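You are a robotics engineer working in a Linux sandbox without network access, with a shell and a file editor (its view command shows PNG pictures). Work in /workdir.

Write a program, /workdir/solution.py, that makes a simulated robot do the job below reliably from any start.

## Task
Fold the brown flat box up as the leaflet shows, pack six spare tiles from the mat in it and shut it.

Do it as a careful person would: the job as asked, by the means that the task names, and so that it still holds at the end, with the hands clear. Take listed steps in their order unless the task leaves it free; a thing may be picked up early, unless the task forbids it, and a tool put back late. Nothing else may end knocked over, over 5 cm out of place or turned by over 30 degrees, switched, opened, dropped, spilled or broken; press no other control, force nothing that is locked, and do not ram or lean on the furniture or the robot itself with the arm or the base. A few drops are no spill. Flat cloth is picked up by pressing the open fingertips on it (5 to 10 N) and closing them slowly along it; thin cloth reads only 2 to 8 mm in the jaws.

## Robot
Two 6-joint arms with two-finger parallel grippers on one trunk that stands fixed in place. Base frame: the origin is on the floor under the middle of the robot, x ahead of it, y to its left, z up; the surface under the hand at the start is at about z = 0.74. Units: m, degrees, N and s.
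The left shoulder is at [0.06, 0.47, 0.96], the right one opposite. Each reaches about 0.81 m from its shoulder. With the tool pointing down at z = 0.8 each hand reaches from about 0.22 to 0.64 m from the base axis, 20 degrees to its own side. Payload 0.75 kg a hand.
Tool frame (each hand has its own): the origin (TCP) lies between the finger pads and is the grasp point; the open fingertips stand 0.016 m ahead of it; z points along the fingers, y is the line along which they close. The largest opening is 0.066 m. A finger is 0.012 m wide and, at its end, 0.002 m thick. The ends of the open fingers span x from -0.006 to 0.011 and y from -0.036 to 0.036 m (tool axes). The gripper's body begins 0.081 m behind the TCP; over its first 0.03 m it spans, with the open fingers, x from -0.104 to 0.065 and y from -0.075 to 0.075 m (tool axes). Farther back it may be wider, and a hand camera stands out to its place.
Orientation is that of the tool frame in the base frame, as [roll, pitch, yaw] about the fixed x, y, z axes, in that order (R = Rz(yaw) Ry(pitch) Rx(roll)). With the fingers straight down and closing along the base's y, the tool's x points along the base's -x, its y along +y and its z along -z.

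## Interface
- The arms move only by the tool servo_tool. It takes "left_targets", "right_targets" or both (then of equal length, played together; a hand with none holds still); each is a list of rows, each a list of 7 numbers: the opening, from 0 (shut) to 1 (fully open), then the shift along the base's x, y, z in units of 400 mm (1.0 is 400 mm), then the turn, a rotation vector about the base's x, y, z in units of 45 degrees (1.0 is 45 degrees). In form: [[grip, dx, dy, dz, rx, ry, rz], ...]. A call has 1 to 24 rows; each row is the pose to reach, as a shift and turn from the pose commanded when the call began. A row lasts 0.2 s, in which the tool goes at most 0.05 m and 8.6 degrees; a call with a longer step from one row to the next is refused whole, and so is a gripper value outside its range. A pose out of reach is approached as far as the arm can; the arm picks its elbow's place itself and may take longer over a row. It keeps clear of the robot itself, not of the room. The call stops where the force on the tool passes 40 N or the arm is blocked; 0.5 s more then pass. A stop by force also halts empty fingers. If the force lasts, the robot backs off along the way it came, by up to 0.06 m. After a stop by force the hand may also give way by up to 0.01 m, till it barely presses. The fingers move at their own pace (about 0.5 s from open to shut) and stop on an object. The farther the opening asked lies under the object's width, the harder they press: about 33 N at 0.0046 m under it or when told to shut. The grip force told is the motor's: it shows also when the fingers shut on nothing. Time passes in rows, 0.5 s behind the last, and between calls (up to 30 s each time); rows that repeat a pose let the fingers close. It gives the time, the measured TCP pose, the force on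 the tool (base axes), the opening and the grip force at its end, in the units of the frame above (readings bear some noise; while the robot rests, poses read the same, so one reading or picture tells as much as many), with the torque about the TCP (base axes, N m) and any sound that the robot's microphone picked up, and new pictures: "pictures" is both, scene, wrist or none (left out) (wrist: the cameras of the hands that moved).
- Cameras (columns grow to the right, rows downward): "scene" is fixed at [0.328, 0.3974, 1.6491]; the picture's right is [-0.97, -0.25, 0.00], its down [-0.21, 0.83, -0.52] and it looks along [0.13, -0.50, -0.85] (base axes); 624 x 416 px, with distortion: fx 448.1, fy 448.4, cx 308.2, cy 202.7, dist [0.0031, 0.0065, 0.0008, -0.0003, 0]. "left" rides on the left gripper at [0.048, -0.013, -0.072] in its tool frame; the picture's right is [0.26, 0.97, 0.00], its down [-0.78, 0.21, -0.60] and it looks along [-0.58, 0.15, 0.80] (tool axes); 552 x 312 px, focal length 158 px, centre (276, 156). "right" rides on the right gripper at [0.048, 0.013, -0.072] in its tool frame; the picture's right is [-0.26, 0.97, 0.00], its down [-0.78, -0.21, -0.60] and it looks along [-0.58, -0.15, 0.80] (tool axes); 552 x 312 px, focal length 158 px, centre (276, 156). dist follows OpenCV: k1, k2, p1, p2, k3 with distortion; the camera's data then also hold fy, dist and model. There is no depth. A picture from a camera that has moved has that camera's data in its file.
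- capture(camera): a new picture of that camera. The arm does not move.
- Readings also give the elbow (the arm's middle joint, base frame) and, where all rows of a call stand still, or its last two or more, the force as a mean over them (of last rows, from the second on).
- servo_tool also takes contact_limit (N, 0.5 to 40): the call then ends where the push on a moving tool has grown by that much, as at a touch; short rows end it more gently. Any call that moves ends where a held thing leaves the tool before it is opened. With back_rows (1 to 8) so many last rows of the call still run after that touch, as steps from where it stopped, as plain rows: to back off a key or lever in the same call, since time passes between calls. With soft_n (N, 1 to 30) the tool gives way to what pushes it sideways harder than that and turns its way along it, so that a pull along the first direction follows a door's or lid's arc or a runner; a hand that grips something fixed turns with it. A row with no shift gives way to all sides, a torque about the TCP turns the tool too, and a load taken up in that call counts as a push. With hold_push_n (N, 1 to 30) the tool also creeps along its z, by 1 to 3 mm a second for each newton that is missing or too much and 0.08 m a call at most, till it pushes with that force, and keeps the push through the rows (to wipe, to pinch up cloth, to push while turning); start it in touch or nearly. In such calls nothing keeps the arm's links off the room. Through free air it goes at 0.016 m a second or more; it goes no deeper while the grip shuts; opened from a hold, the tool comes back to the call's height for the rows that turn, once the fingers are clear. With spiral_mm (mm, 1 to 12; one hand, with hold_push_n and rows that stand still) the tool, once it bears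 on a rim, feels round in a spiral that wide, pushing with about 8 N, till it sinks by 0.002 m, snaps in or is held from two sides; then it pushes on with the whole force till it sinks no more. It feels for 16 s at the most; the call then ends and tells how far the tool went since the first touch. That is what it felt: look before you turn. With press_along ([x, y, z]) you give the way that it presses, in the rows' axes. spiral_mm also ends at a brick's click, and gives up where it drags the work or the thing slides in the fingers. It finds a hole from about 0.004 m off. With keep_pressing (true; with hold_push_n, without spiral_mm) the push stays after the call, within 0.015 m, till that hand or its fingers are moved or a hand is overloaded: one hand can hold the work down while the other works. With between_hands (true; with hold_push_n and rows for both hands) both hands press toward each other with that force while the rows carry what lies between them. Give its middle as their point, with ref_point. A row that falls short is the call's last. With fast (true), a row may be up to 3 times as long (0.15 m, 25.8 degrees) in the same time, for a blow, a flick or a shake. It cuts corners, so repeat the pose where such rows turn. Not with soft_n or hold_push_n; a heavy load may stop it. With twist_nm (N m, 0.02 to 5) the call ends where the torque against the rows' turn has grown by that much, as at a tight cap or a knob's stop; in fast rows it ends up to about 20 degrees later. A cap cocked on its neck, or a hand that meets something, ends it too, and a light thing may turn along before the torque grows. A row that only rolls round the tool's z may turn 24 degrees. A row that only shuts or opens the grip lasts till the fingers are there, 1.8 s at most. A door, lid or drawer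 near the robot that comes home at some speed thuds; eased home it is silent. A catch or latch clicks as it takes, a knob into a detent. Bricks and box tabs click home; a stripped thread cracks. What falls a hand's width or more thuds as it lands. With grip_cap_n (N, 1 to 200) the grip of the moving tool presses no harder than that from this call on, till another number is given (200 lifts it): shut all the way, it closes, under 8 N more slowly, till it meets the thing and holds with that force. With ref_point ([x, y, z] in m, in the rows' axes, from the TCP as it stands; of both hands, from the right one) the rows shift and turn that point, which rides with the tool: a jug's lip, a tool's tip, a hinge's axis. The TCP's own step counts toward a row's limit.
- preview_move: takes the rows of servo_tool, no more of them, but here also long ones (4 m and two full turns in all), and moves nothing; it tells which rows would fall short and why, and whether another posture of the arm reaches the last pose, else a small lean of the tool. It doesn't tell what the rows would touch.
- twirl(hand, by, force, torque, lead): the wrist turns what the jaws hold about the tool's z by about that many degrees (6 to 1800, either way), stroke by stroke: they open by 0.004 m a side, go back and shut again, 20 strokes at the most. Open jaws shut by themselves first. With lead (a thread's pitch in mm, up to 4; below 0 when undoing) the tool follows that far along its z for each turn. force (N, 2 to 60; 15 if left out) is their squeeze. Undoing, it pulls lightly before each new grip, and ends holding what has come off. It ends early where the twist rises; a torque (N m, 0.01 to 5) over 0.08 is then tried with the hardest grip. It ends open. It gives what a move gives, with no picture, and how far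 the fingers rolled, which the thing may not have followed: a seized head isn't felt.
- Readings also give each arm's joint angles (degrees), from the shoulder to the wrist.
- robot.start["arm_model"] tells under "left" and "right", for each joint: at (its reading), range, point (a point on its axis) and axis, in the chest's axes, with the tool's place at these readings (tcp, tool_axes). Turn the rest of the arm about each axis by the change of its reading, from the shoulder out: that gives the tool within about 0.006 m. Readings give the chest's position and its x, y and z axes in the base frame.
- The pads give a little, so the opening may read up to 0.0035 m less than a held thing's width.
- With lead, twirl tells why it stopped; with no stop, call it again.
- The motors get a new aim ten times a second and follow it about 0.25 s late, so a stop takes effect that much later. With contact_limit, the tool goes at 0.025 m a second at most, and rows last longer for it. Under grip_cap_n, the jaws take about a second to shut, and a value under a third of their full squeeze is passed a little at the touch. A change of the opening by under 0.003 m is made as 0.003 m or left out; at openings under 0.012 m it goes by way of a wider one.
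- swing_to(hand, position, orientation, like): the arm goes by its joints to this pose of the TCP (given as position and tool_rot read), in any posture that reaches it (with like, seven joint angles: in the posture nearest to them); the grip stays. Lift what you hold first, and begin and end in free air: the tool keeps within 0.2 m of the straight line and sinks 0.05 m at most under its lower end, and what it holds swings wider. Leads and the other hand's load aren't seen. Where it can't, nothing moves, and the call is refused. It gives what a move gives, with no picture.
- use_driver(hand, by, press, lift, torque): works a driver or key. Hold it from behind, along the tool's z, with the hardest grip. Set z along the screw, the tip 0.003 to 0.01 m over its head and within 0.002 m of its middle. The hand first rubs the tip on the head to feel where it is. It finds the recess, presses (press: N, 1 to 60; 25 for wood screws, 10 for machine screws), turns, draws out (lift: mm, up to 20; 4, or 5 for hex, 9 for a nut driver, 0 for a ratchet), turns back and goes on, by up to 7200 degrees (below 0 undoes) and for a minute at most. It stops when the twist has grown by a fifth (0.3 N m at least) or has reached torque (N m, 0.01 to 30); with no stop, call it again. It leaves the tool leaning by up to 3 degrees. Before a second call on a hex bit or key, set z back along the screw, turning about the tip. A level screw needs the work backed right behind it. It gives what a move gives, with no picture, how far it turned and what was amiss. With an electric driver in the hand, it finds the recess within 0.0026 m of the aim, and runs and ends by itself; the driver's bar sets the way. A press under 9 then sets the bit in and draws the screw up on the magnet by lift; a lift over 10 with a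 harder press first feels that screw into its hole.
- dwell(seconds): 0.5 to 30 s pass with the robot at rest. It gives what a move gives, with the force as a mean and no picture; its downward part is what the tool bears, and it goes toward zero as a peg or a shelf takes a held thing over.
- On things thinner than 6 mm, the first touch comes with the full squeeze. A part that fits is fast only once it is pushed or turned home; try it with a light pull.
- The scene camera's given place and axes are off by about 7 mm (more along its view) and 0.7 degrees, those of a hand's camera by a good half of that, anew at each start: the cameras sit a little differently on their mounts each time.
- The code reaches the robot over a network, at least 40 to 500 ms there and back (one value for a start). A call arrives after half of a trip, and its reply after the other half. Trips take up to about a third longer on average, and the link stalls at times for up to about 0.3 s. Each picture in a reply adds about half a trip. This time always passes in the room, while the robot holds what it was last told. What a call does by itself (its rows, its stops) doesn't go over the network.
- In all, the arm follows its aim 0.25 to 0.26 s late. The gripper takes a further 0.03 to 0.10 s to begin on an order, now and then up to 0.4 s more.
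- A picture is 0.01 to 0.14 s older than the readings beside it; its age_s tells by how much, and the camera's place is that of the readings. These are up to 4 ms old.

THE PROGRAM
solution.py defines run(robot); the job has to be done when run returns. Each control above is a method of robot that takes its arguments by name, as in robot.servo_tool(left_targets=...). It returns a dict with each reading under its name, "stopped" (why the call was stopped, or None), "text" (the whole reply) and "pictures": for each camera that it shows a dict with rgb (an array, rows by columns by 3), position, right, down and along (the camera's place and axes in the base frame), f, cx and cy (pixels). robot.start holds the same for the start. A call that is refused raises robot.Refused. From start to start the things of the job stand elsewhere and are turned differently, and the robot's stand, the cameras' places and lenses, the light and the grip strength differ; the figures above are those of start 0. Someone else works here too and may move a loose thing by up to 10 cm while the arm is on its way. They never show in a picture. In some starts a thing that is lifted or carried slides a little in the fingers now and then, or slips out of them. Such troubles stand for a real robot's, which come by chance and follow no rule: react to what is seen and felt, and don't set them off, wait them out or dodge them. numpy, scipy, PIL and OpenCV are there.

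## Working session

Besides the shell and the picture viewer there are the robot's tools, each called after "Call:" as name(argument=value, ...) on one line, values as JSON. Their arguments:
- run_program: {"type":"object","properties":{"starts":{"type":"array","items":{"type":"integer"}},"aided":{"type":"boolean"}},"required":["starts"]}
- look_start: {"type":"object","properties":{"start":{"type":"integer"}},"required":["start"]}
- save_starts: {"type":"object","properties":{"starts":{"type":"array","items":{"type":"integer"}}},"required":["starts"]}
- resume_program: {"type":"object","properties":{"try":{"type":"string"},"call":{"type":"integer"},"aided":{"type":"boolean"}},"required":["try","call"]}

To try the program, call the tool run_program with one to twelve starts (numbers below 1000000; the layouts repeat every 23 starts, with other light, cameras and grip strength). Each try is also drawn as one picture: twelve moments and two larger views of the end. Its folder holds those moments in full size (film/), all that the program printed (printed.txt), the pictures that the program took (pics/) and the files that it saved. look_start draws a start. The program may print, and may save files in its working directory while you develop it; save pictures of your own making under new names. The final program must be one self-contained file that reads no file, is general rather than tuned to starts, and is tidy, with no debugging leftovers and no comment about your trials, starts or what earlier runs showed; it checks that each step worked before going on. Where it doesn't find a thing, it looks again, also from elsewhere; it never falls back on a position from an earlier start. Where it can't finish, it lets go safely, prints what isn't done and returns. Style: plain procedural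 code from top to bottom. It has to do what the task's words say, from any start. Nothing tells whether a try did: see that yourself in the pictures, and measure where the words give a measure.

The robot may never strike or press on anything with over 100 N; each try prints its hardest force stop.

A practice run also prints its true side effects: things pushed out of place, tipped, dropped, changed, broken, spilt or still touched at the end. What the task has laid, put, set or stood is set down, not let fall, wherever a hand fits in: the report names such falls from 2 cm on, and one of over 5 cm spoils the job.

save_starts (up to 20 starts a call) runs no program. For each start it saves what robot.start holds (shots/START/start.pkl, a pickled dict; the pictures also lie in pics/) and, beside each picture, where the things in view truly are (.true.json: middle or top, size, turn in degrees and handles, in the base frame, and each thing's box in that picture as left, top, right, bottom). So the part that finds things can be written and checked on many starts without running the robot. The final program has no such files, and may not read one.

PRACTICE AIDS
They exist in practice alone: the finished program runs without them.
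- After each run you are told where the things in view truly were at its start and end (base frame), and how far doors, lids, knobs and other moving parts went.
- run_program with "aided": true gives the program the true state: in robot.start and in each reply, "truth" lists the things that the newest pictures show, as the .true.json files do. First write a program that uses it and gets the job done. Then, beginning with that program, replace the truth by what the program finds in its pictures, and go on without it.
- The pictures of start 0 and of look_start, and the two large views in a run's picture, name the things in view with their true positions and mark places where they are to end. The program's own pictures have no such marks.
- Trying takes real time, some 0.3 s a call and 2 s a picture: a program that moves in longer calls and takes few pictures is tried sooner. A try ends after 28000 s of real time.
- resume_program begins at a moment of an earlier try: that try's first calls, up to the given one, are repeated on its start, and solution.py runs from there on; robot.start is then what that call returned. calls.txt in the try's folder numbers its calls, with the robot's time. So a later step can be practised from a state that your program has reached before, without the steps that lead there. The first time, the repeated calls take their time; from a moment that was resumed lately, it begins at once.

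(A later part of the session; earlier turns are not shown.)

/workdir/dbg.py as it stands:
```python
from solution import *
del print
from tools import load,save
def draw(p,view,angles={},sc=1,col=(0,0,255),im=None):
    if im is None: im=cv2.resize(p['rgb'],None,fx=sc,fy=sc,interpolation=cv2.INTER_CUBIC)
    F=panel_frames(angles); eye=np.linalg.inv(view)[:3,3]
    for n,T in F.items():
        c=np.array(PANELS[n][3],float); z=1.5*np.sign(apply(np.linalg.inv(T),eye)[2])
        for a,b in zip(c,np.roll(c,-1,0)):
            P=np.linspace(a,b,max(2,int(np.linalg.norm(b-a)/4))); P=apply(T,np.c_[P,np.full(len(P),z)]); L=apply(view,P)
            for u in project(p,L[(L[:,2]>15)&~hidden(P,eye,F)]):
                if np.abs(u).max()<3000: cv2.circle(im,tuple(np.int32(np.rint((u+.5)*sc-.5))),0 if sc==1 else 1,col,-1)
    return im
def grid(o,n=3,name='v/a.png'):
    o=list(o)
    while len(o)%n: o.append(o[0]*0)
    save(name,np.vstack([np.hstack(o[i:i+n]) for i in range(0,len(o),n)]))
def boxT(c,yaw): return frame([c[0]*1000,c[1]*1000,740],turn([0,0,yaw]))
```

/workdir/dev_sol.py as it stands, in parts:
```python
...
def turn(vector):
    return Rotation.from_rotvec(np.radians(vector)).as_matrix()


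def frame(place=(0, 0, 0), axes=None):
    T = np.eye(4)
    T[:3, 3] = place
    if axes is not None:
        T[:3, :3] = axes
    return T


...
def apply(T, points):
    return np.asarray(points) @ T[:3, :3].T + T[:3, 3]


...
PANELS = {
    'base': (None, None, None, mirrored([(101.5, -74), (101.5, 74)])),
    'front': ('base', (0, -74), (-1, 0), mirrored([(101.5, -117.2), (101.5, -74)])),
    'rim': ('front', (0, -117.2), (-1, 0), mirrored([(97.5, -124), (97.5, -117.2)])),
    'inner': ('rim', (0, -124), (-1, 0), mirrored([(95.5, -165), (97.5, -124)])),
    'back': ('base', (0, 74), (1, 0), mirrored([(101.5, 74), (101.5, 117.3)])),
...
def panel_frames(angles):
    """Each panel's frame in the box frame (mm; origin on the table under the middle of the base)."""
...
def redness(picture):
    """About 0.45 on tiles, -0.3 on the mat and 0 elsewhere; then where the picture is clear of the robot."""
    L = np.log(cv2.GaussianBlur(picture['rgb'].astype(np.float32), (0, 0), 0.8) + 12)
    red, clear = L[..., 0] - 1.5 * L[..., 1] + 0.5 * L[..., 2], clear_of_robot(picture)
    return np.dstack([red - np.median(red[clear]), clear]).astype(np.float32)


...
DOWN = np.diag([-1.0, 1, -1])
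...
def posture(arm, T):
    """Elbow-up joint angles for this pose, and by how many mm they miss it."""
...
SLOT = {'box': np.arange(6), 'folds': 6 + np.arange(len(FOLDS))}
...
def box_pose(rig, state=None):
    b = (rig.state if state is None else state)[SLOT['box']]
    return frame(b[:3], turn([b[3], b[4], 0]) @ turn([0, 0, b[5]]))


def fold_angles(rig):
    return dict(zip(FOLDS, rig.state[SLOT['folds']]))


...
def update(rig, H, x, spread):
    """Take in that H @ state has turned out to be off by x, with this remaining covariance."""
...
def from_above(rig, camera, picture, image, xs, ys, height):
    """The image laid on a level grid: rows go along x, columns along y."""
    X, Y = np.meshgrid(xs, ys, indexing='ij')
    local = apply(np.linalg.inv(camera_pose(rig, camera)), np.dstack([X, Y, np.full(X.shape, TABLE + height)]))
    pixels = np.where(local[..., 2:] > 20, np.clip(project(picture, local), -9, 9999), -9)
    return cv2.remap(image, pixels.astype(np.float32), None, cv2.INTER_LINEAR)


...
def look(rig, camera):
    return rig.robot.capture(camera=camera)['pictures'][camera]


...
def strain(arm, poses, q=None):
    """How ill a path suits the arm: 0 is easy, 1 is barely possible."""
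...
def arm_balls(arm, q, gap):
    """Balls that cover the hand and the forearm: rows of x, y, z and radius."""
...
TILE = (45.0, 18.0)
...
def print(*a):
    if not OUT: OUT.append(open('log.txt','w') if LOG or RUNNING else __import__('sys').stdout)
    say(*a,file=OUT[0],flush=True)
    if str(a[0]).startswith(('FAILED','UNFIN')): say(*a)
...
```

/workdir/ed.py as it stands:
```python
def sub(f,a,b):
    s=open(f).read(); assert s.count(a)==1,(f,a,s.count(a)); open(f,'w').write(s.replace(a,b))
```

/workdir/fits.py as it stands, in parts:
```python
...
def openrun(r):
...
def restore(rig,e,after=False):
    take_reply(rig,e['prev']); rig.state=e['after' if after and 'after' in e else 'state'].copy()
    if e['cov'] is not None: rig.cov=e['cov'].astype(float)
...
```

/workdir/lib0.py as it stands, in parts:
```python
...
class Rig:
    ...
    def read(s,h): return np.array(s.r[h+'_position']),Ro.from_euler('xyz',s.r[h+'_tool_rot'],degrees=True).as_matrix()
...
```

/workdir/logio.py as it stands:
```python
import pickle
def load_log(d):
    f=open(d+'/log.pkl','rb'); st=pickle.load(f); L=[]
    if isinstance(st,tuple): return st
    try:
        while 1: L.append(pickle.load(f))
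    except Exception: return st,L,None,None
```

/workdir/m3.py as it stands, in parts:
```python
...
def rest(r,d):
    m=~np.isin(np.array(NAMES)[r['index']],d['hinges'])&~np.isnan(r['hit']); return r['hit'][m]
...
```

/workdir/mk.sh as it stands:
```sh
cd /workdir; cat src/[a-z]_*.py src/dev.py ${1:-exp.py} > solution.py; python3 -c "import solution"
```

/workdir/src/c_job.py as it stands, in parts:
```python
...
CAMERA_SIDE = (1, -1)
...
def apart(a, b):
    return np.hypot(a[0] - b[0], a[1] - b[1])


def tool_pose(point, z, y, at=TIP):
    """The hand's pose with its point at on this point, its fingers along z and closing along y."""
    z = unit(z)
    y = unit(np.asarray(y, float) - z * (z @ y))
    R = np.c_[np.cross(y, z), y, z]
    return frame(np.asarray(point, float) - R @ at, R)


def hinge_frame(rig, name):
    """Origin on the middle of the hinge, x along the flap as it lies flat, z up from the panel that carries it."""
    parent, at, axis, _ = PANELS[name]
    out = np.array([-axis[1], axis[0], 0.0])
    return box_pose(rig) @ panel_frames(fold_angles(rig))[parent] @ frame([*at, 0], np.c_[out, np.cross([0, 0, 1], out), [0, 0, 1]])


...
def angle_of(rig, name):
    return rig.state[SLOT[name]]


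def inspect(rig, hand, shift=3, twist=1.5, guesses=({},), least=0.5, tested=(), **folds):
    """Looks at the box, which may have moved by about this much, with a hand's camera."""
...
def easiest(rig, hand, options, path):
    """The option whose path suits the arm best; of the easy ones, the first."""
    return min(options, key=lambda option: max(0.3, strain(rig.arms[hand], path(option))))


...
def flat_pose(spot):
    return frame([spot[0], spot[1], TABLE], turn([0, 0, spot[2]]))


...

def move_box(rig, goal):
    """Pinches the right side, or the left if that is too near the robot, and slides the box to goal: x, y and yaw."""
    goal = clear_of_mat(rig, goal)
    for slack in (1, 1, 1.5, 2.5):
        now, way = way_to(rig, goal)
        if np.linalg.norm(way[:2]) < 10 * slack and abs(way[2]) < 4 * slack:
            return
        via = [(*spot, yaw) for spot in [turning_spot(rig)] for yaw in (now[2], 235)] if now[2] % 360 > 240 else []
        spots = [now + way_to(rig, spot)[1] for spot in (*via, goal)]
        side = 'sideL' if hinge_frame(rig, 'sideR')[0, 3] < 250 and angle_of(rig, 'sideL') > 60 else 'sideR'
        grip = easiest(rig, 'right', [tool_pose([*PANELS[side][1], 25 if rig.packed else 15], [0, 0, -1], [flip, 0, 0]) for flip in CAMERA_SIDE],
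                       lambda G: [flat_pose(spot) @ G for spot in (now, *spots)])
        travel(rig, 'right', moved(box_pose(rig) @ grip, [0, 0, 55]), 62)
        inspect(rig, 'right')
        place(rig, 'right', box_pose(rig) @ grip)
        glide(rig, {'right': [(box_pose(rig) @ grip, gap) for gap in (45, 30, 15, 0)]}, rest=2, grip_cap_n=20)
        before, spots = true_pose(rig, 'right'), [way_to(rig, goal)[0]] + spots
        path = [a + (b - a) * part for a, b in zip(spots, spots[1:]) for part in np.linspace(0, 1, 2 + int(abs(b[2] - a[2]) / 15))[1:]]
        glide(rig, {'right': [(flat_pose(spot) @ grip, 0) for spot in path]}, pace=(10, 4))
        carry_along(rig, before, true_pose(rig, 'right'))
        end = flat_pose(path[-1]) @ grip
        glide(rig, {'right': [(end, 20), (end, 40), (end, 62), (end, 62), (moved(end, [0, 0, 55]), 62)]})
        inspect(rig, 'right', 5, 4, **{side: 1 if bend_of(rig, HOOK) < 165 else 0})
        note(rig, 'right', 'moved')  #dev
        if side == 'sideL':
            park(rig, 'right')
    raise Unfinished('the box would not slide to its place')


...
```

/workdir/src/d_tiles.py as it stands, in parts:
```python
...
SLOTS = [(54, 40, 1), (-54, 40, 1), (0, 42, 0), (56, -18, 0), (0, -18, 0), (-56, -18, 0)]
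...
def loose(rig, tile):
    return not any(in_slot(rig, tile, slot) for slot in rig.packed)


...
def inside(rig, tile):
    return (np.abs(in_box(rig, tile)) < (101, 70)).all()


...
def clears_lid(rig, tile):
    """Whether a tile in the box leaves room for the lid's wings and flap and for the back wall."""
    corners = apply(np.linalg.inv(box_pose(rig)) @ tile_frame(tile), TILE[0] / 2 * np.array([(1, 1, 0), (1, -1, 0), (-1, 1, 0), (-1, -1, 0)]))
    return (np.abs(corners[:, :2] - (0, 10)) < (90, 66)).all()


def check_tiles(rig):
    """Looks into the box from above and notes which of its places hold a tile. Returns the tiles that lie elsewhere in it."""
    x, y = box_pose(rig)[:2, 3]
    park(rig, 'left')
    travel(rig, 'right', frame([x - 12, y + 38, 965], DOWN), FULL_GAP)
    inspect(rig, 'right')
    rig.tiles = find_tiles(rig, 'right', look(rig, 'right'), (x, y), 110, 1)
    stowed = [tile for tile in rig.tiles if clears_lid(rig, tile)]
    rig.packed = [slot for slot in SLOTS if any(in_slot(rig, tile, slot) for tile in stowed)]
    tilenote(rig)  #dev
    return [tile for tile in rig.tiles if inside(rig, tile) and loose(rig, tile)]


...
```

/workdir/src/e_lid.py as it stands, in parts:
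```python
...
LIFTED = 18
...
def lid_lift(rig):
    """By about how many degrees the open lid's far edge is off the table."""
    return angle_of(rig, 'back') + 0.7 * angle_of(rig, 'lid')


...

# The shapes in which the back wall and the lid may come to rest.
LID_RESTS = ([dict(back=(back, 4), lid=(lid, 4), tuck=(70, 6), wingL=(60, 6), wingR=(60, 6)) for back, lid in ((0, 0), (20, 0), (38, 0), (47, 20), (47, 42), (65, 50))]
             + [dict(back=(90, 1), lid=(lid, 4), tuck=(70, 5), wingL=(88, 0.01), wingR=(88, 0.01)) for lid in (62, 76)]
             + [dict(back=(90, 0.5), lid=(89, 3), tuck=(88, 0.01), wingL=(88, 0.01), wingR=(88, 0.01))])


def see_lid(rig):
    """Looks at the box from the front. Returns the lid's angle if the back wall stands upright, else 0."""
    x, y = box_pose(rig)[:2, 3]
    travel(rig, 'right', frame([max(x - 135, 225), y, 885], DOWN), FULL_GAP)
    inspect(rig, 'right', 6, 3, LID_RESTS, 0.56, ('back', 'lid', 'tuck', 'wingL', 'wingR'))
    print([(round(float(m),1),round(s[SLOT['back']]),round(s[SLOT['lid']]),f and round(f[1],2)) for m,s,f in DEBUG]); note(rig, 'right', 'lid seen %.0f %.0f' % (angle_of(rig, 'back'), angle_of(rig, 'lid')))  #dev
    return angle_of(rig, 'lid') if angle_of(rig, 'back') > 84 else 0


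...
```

View /workdir/v/a.png

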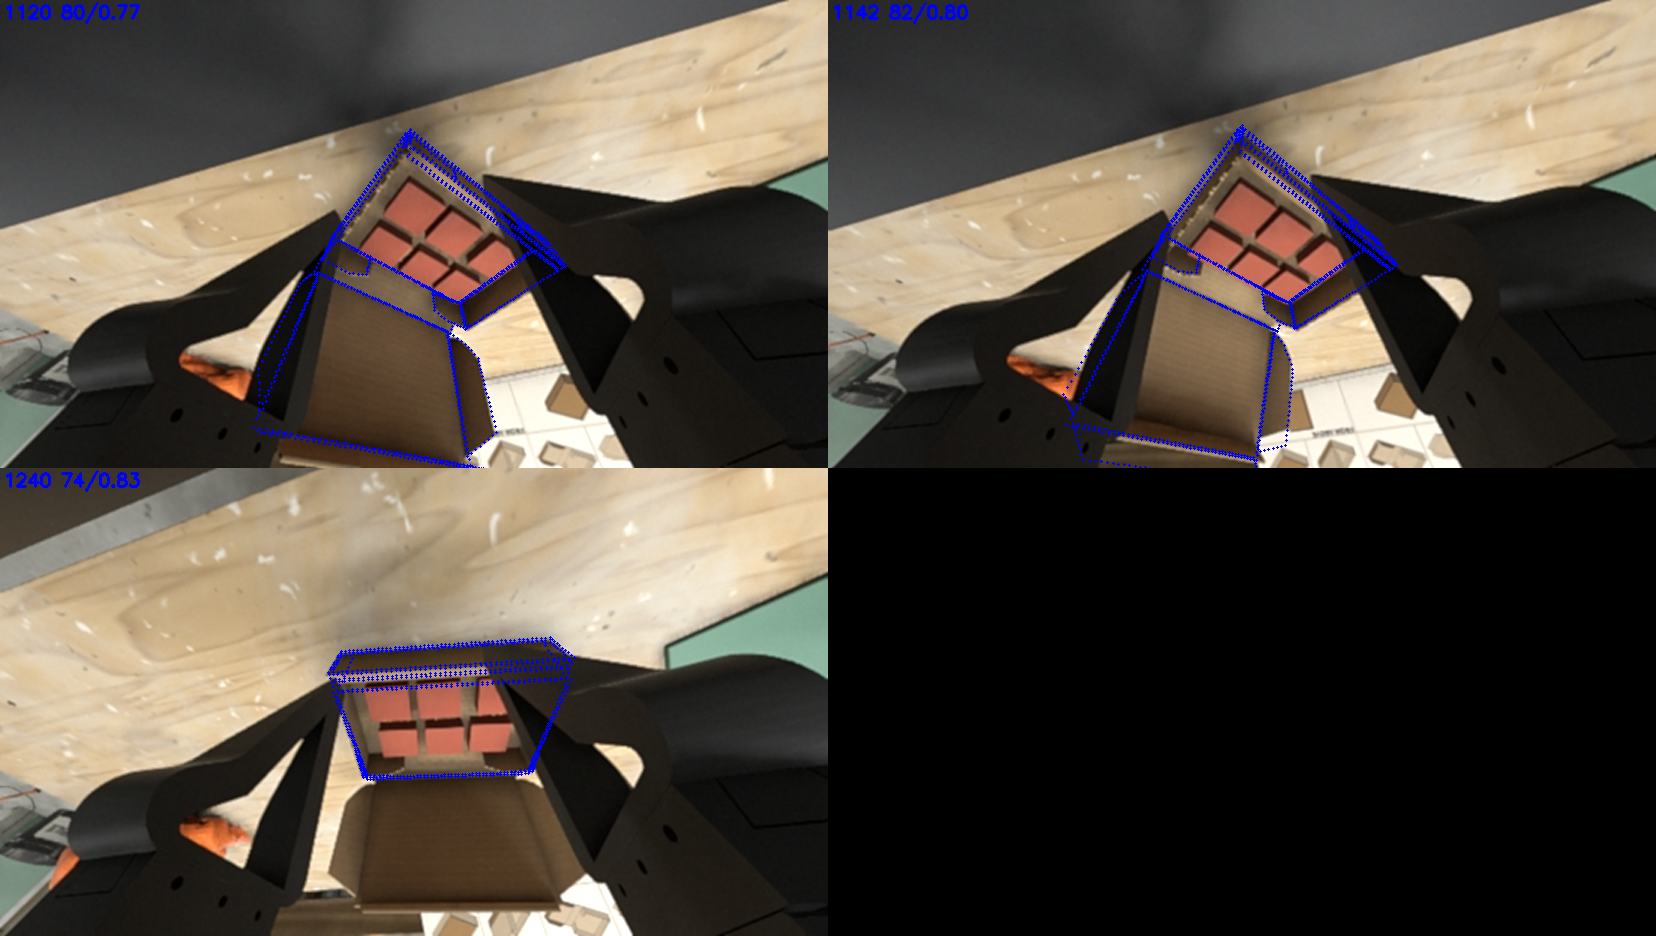

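```bash
cd /workdir && cat > ts.py <<'EOF'
import re,sys,glob
from fits import *
from multiprocessing import Pool
def cases(d):
    txt=open(d+'/log.txt').read()
    ns=[int(n) for n in re.findall(r'(?m)^(\d+) t\d+ lid seen',txt)]
    if not ns: return []
    try: rig,L=openrun(d)
    except Exception as ex: return []
    rig.robot=None; out=[]; known={}
    for e in L:
        if 'truth' in e: known.update(e['truth'][1])
        if e['n'] in ns and e['name']=='capture':
            restore(rig,e); p=e['r']['pictures']['right']; g=np.arange(-80,80,2.)
            x,y=box_pose(rig)[:2,3]
            top=from_above(rig,'right',p,redness(p),x+g,y+g,TILE[1])
            s=[(top[...,0]*top[...,1]>t).mean() for t in (.2,.25,.3)]
            a=e.get('truth',(0,{}))[1]
            out.append((s[1],d[5:],e['n'],np.round(s,3),'true',a.get('back'),a.get('lid'),'seen',e['after'][[SLOT['back'],SLOT['lid']]].round()))
    return out
D=sorted(sum((glob.glob('runs/%s_*'%r) for r in sys.argv[1:]),[]))
np.set_printoptions(precision=3)
R=sorted(sum(Pool(6).map(cases,D),[]),key=lambda r:r[0])
print(len(R),'zero:',sum(r[0]==0 for r in R),'lowest true lid among them',sorted(r[6] for r in R if r[0]==0 and r[6])[:5])
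for r in R:
    if r[3][0]>0: print(*r[1:])
EOF
timeout 560 python3 ts.py 095 096 100 101 104 105
```

```text
180 zero: 126 lowest true lid among them [85.6, 90.1, 91.7, 91.9, 92.2]
096_start129 993 [0.052 0.046 0.038] true None 62.8 seen [89. 58.]
105_start515 1000 [0.053 0.05  0.048] true None 62.0 seen [90. 59.]
096_start133 1061 [0.08  0.071 0.063] true None 60.2 seen [90. 57.]
105_start511 1552 [0.502 0.486 0.469] true 0.0 None seen [89. 86.]
105_start511 1559 [0.504 0.489 0.474] true 0.0 None seen [90. 86.]
105_start511 1444 [0.502 0.49  0.472] true 0.0 None seen [21. 30.]
105_start511 1387 [0.509 0.495 0.48 ] true 0.0 None seen [18. 25.]
105_start511 1445 [0.509 0.496 0.48 ] true 0.0 None seen [22. 28.]
104_start501 1194 [0.516 0.497 0.475] true None 23.5 seen [49. 20.]
104_start501 1087 [0.52  0.498 0.476] true None 21.8 seen [53. 11.]
105_start511 1276 [0.512 0.499 0.484] true 0.0 None seen [19. 24.]
105_start511 1386 [0.517 0.5   0.486] true 0.0 None seen [19. 23.]
105_start511 1437 [0.516 0.502 0.486] true 0.0 None seen [90. 85.]
105_start511 1275 [0.518 0.504 0.489] true 0.0 None seen [17. 25.]
105_start511 1172 [0.519 0.504 0.487] true 0.0 None seen [13. 16.]
105_start511 1269 [0.525 0.51  0.497] true 0.0 None seen [89. 87.]
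105_start511 1379 [0.525 0.511 0.496] true 0.0 None seen [89. 84.]
105_start518 1032 [0.539 0.518 0.494] true 44.6 None seen [47. 10.]
104_start502 1080 [0.542 0.525 0.506] true 20.7 None seen [33. 23.]
095_start95 1323 [0.567 0.543 0.518] true None 35.8 seen [51. 32.]
105_start516 1541 [0.588 0.561 0.529] true None 77.9 seen [91. 86.]
105_start516 1251 [0.588 0.562 0.534] true None 68.6 seen [89. 76.]
104_start501 1117 [0.586 0.565 0.546] true 45.8 21.8 seen [48. 19.]
095_start95 1242 [0.594 0.568 0.542] true None 34.8 seen [52. 30.]
105_start516 1274 [0.594 0.57  0.542] true None None seen [37. 45.]
105_start516 1356 [0.599 0.571 0.544] true None 68.7 seen [52. 32.]
105_start516 1240 [0.601 0.571 0.543] true None 68.6 seen [90. 85.]
105_start516 1250 [0.6   0.571 0.54 ] true None 68.6 seen [89. 54.]
104_start504 1268 [0.601 0.576 0.548] true 44.1 21.0 seen [48. 17.]
104_start501 1290 [0.596 0.579 0.56 ] true 47.2 24.0 seen [53. 15.]
105_start516 1265 [0.609 0.581 0.548] true None 68.3 seen [90. 95.]
104_start502 1218 [0.605 0.582 0.558] true None 59.4 seen [45. 41.]
104_start501 1221 [0.603 0.582 0.559] true 47.1 23.4 seen [49. 21.]
105_start516 1449 [0.61  0.583 0.557] true None 74.7 seen [90. 55.]
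105_start516 1275 [0.611 0.584 0.555] true None None seen [43. 34.]
105_start516 1120 [0.612 0.584 0.554] true None 40.2 seen [53. 40.]
095_start95 1140 [0.609 0.584 0.558] true None 35.9 seen [52. 33.]
105_start516 1142 [0.61  0.585 0.552] true 19.0 None seen [46. 22.]
095_start100 1093 [0.606 0.585 0.56 ] true None 37.7 seen [54. 31.]
104_start502 1419 [0.607 0.588 0.562] true None 74.8 seen [90. 86.]
104_start502 1409 [0.616 0.59  0.572] true None 74.8 seen [52. 56.]
104_start502 1411 [0.615 0.59  0.568] true None 74.8 seen [89. 78.]
095_start95 1177 [0.614 0.591 0.565] true None 35.7 seen [58. 28.]
105_start516 1551 [0.618 0.593 0.569] true None 77.9 seen [90. 85.]
104_start502 1400 [0.616 0.594 0.564] true None 74.8 seen [91. 86.]
096_start135 1022 [0.619 0.597 0.574] true None 38.9 seen [49. 40.]
104_start502 1109 [0.62  0.598 0.574] true 20.8 None seen [34. 23.]
095_start100 1018 [0.625 0.602 0.576] true None 38.8 seen [52. 36.]
096_start138 1074 [0.623 0.603 0.579] true 44.1 15.1 seen [48. 13.]
105_start517 1033 [0.629 0.606 0.58 ] true 45.2 None seen [53.  6.]
096_start131 1061 [0.63  0.61  0.587] true None 38.5 seen [54. 34.]
104_start502 1305 [0.636 0.612 0.583] true None 74.2 seen [91. 85.]
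104_start502 1315 [0.642 0.62  0.594] true None 74.2 seen [50. 57.]
104_start502 1316 [0.644 0.622 0.593] true None 74.2 seen [51. 56.]
```

```bash
cd /workdir && cat > e2.py <<'EOF'
from ed import sub
sub('src/e_lid.py','''# The shapes in which the back wall and the lid may come to rest.
LID_RESTS = ([dict(back=(back, 4), lid=(lid, 4), tuck=(70, 6), wingL=(60, 6), wingR=(60, 6)) for back, lid in ((0, 0), (20, 0), (38, 0), (47, 20), (47, 42), (65, 50))]
             + [dict(back=(90, 1), lid=(lid, 4), tuck=(70, 5), wingL=(88, 0.01), wingR=(88, 0.01)) for lid in (62, 76)]
             + [dict(back=(90, 0.5), lid=(89, 3), tuck=(88, 0.01), wingL=(88, 0.01), wingR=(88, 0.01))])
''','''# The shapes in which the back wall and the lid may come to rest.
LID_OPEN = [dict(back=(back, 4), lid=(lid, 4), tuck=(70, 6), wingL=(60, 6), wingR=(60, 6)) for back, lid in ((0, 0), (20, 0), (38, 0), (47, 20), (47, 42), (65, 50))]
LID_AJAR = [dict(back=(90, 1), lid=(lid, 4), tuck=(70, 5), wingL=(88, 0.01), wingR=(88, 0.01)) for lid in (62, 76)]
LID_DOWN = LID_AJAR + [dict(back=(90, 0.5), lid=(89, 3), tuck=(88, 0.01), wingL=(88, 0.01), wingR=(88, 0.01))]
LID_RESTS = LID_OPEN + LID_DOWN
''')
sub('src/e_lid.py','''    """Looks at the box from the front. Returns the lid's angle if the back wall stands upright, else 0."""''',
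'''    """Looks at the box from the front. Returns the lid's angle, or 0 if it stands wide open. An open box's rim has the outline of a shut lid, so the red of the tiles tells them apart."""''')
sub('src/e_lid.py','''    inspect(rig, 'right', 6, 3, LID_RESTS, 0.56, ('back', 'lid', 'tuck', 'wingL', 'wingR'))
''','''    picture, grid = look(rig, 'right'), np.arange(-80, 80, 2.0)
    top = from_above(rig, 'right', picture, redness(picture), x + grid, y + grid, TILE[1])
    red = (top[..., 0] * top[..., 1] > 0.25).mean()
    shapes = LID_OPEN if red > 0.25 else LID_AJAR if red > 0.01 else LID_DOWN
    inspect(rig, 'right', 6, 3, shapes, 0.56, ('back', 'lid', 'tuck', 'wingL', 'wingR'))
''')
sub('src/e_lid.py','''    return angle_of(rig, 'lid') if angle_of(rig, 'back') > 84 else 0
''','''    return 0 if shapes is LID_OPEN else min(angle_of(rig, 'lid'), 76 if shapes is LID_AJAR else 90)
''')
sub('src/d_tiles.py','''if inside(rig, tile) and loose(rig, tile)]
''','''if inside(rig, tile) and (loose(rig, tile) or not clears_lid(rig, tile))]
''')
sub('src/c_job.py','''        grip = easiest(rig, 'right', [tool_pose([*PANELS[side][1], 25 if rig.packed else 15], [0, 0, -1], [flip, 0, 0]) for flip in CAMERA_SIDE],
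                       lambda G''','''        grip = easiest(rig, 'right', [side_grip(rig, side, flip) for flip in CAMERA_SIDE], lambda G''')
sub('src/c_job.py','''def move_box(rig, goal):''','''def side_grip(rig, side, flip):
    """The hand on a side of the box: above any tiles, and leaning away from the lid if that stands up."""
    y, lean = (-35, 20) if lid_lift(rig) > LIFTED else (0, 0)
    return tool_pose([PANELS[side][1][0], y, 25 if rig.packed else 15], turn([lean, 0, 0]) @ [0, 0, -1], [flip, 0, 0])


def move_box(rig, goal):''')
EOF
python3 e2.py && sh mk.sh && cat > c2.py <<'EOF'
from fits import *
rig,L=openrun('runs/105_start516'); rig.robot=None
e=[e for e in L if e['n']==1120][0]; restore(rig,e,True); rig.packed=list(SLOTS)
park_q=posture(rig.arms['left'],frame([370,260,1000],DOWN))[0]
for spot in ((347,-163,218),(330,-150,215),(380,-190,240),(345,-170,205),(318,-190,226),(394,-191,275)):
    rig.state[[0,1,5]]=spot
    side = 'sideL' if hinge_frame(rig, 'sideR')[0, 3] < 250 else 'sideR'
    for flip in (1,-1):
        out=[]
        for y,lean in ((0,0),(-35,0),(-35,20),(-35,30)):
            G=tool_pose([PANELS[side][1][0], y, 25], turn([lean, 0, 0]) @ [0, 0, -1], [flip, 0, 0])
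            s=strain(rig.arms['right'],[flat_pose(p)@G for p in (spot,(358,-166,222))])
            q=posture(rig.arms['right'],flat_pose(spot)@G)[0]; balls=arm_balls(rig.arms['right'],q,62)[12:]
            room=1e9
            for name,T in panel_frames(fold_angles(rig)).items():
                if name not in ('lid','tuck','wingR','wingL'): continue
                local, corners = apply(np.linalg.inv(box_pose(rig) @ T), balls[:,:3]), np.array(PANELS[name][3], float)
                ways = np.roll(corners, -1, 0) - corners
                outward = ways[:, ::-1] * (1, -1) / np.linalg.norm(ways, axis=1)[:, None]
                beside = (local[..., :2] @ outward.T - (corners * outward).sum(1)).max(-1)
                room=min(room,(np.hypot(np.maximum(beside, 0), local[..., 2])-balls[:,3]).min())
            out.append('s%.2f r%3.0f'%(s,room))
        print(spot,side,flip,' | '.join(out))
EOF
python3 c2.py
```

```text
(347, -163, 218) sideR 1 s0.32 r  3 | s0.60 r 37 | s2.11 r 73 | s3.73 r 92
(347, -163, 218) sideR -1 s0.32 r-25 | s0.37 r -4 | s1.05 r 34 | s1.67 r 59
(330, -150, 215) sideL 1 s0.26 r  4 | s0.27 r 37 | s0.37 r 73 | s0.54 r 92
(330, -150, 215) sideL -1 s0.26 r-25 | s0.27 r -4 | s0.35 r 34 | s0.50 r 59
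(380, -190, 240) sideR 1 s0.33 r  3 | s0.33 r 37 | s2.11 r 73 | s3.34 r 92
(380, -190, 240) sideR -1 s0.33 r-25 | s0.33 r -4 | s0.91 r 34 | s1.45 r 59
(345, -170, 205) sideR 1 s0.27 r  3 | s1.20 r 37 | s2.11 r 73 | s3.07 r 92
(345, -170, 205) sideR -1 s0.28 r-25 | s1.04 r -4 | s1.41 r 34 | s1.67 r 59
(318, -190, 226) sideL 1 s0.26 r  4 | s0.27 r 37 | s0.34 r 73 | s0.43 r 92
(318, -190, 226) sideL -1 s0.26 r-25 | s0.27 r -4 | s0.33 r 34 | s0.41 r 59
(394, -191, 275) sideR 1 s0.34 r  3 | s0.30 r 37 | s2.11 r 73 | s3.34 r 92
(394, -191, 275) sideR -1 s0.28 r-25 | s0.29 r -4 | s0.91 r 35 | s1.45 r 59
```

```bash
cd /workdir; ls; ls src; cat c2.py; grep -n "side_grip\|LIFTED\|lid_lift" src/*.py
```

```text
__pycache__
b1.py
b2.py
b2.sh
b3.py
bench.py
brief.sh
c1.py
c2.py
c_job_old.py
caps.py
checks.py
chk_pose.py
d5.pkl
dbg.py
dev_sol.py
drift.py
e2.py
ed.py
exp.py
exp_full.py
exp_main.py
exp_ratchet.py
exp_sab.py
exp_sab2.py
exp_sab3.py
final.py
final_v1.py
final_v2.py
final_v3.py
final_v4.py
final_v5.py
fits.py
forces.py
geo0.py
kin.py
lastcheck.py
lib0.py
lidbox.py
logio.py
lv.py
m1.py
m1a.txt
m2.py
m3.py
m4.py
m5.py
ma.pkl
mb.pkl
mk.sh
model0.py
off.py
pics
q1.py
q2.pkl
q2.py
q3.py
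q4.py
q5.py
q6.py
rounds.py
runs
scan.py
scan2.py
scan3.py
scan4.py
scan5.py
scan6.py
set1.pkl
sheet.py
shirt.py
shirt2.py
shirt3.py
shots
sides.py
solution.py
span.py
src
src_bak_071
src_bak_078
src_bak_079
src_bak_086
src_bak_089
src_bak_091
src_bak_094
src_bak_096
src_bak_097
src_bak_099
src_bak_100
src_bak_102
src_bak_103
src_bak_104
start0
t1.py
t10.py
t11.py
t12.py
t13.py
t14.py
t15.py
t16.py
t17.py
t18.py
t19.py
t2.py
t20.py
t21.py
t22.py
t3.py
t4.py
t5.py
t6.py
t7.py
t8.py
t9.py
tools.py
topv.py
tr.py
ts.py
v
vant.py
vis.py
a_vis.py
b_rig.py
c_job.py
d_tiles.py
dev.py
e_lid.py
f_run.py
from fits import *
rig,L=openrun('runs/105_start516'); rig.robot=None
e=[e for e in L if e['n']==1120][0]; restore(rig,e,True); rig.packed=list(SLOTS)
park_q=posture(rig.arms['left'],frame([370,260,1000],DOWN))[0]
for spot in ((347,-163,218),(330,-150,215),(380,-190,240),(345,-170,205),(318,-190,226),(394,-191,275)):
    rig.state[[0,1,5]]=spot
    side = 'sideL' if hinge_frame(rig, 'sideR')[0, 3] < 250 else 'sideR'
    for flip in (1,-1):
        out=[]
        for y,lean in ((0,0),(-35,0),(-35,20),(-35,30)):
            G=tool_pose([PANELS[side][1][0], y, 25], turn([lean, 0, 0]) @ [0, 0, -1], [flip, 0, 0])
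            s=strain(rig.arms['right'],[flat_pose(p)@G for p in (spot,(358,-166,222))])
            q=posture(rig.arms['right'],flat_pose(spot)@G)[0]; balls=arm_balls(rig.arms['right'],q,62)[12:]
            room=1e9
            for name,T in panel_frames(fold_angles(rig)).items():
                if name not in ('lid','tuck','wingR','wingL'): continue
                local, corners = apply(np.linalg.inv(box_pose(rig) @ T), balls[:,:3]), np.array(PANELS[name][3], float)
                ways = np.roll(corners, -1, 0) - corners
                outward = ways[:, ::-1] * (1, -1) / np.linalg.norm(ways, axis=1)[:, None]
                beside = (local[..., :2] @ outward.T - (corners * outward).sum(1)).max(-1)
                room=min(room,(np.hypot(np.maximum(beside, 0), local[..., 2])-balls[:,3]).min())
            out.append('s%.2f r%3.0f'%(s,room))
        print(spot,side,flip,' | '.join(out))
src/c_job.py:233:def side_grip(rig, side, flip):
src/c_job.py:235:    y, lean = (-35, 20) if lid_lift(rig) > LIFTED else (0, 0)
src/c_job.py:249:        grip = easiest(rig, 'right', [side_grip(rig, side, flip) for flip in CAMERA_SIDE], lambda G: [flat_pose(spot) @ G for spot in (now, *spots)])
src/e_lid.py:47:LIFTED = 18
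src/e_lid.py:63:def lid_lift(rig):
src/e_lid.py:83:    if lid_lift(rig) < LIFTED:
src/e_lid.py:193:    if lid_lift(rig) < LIFTED:
```

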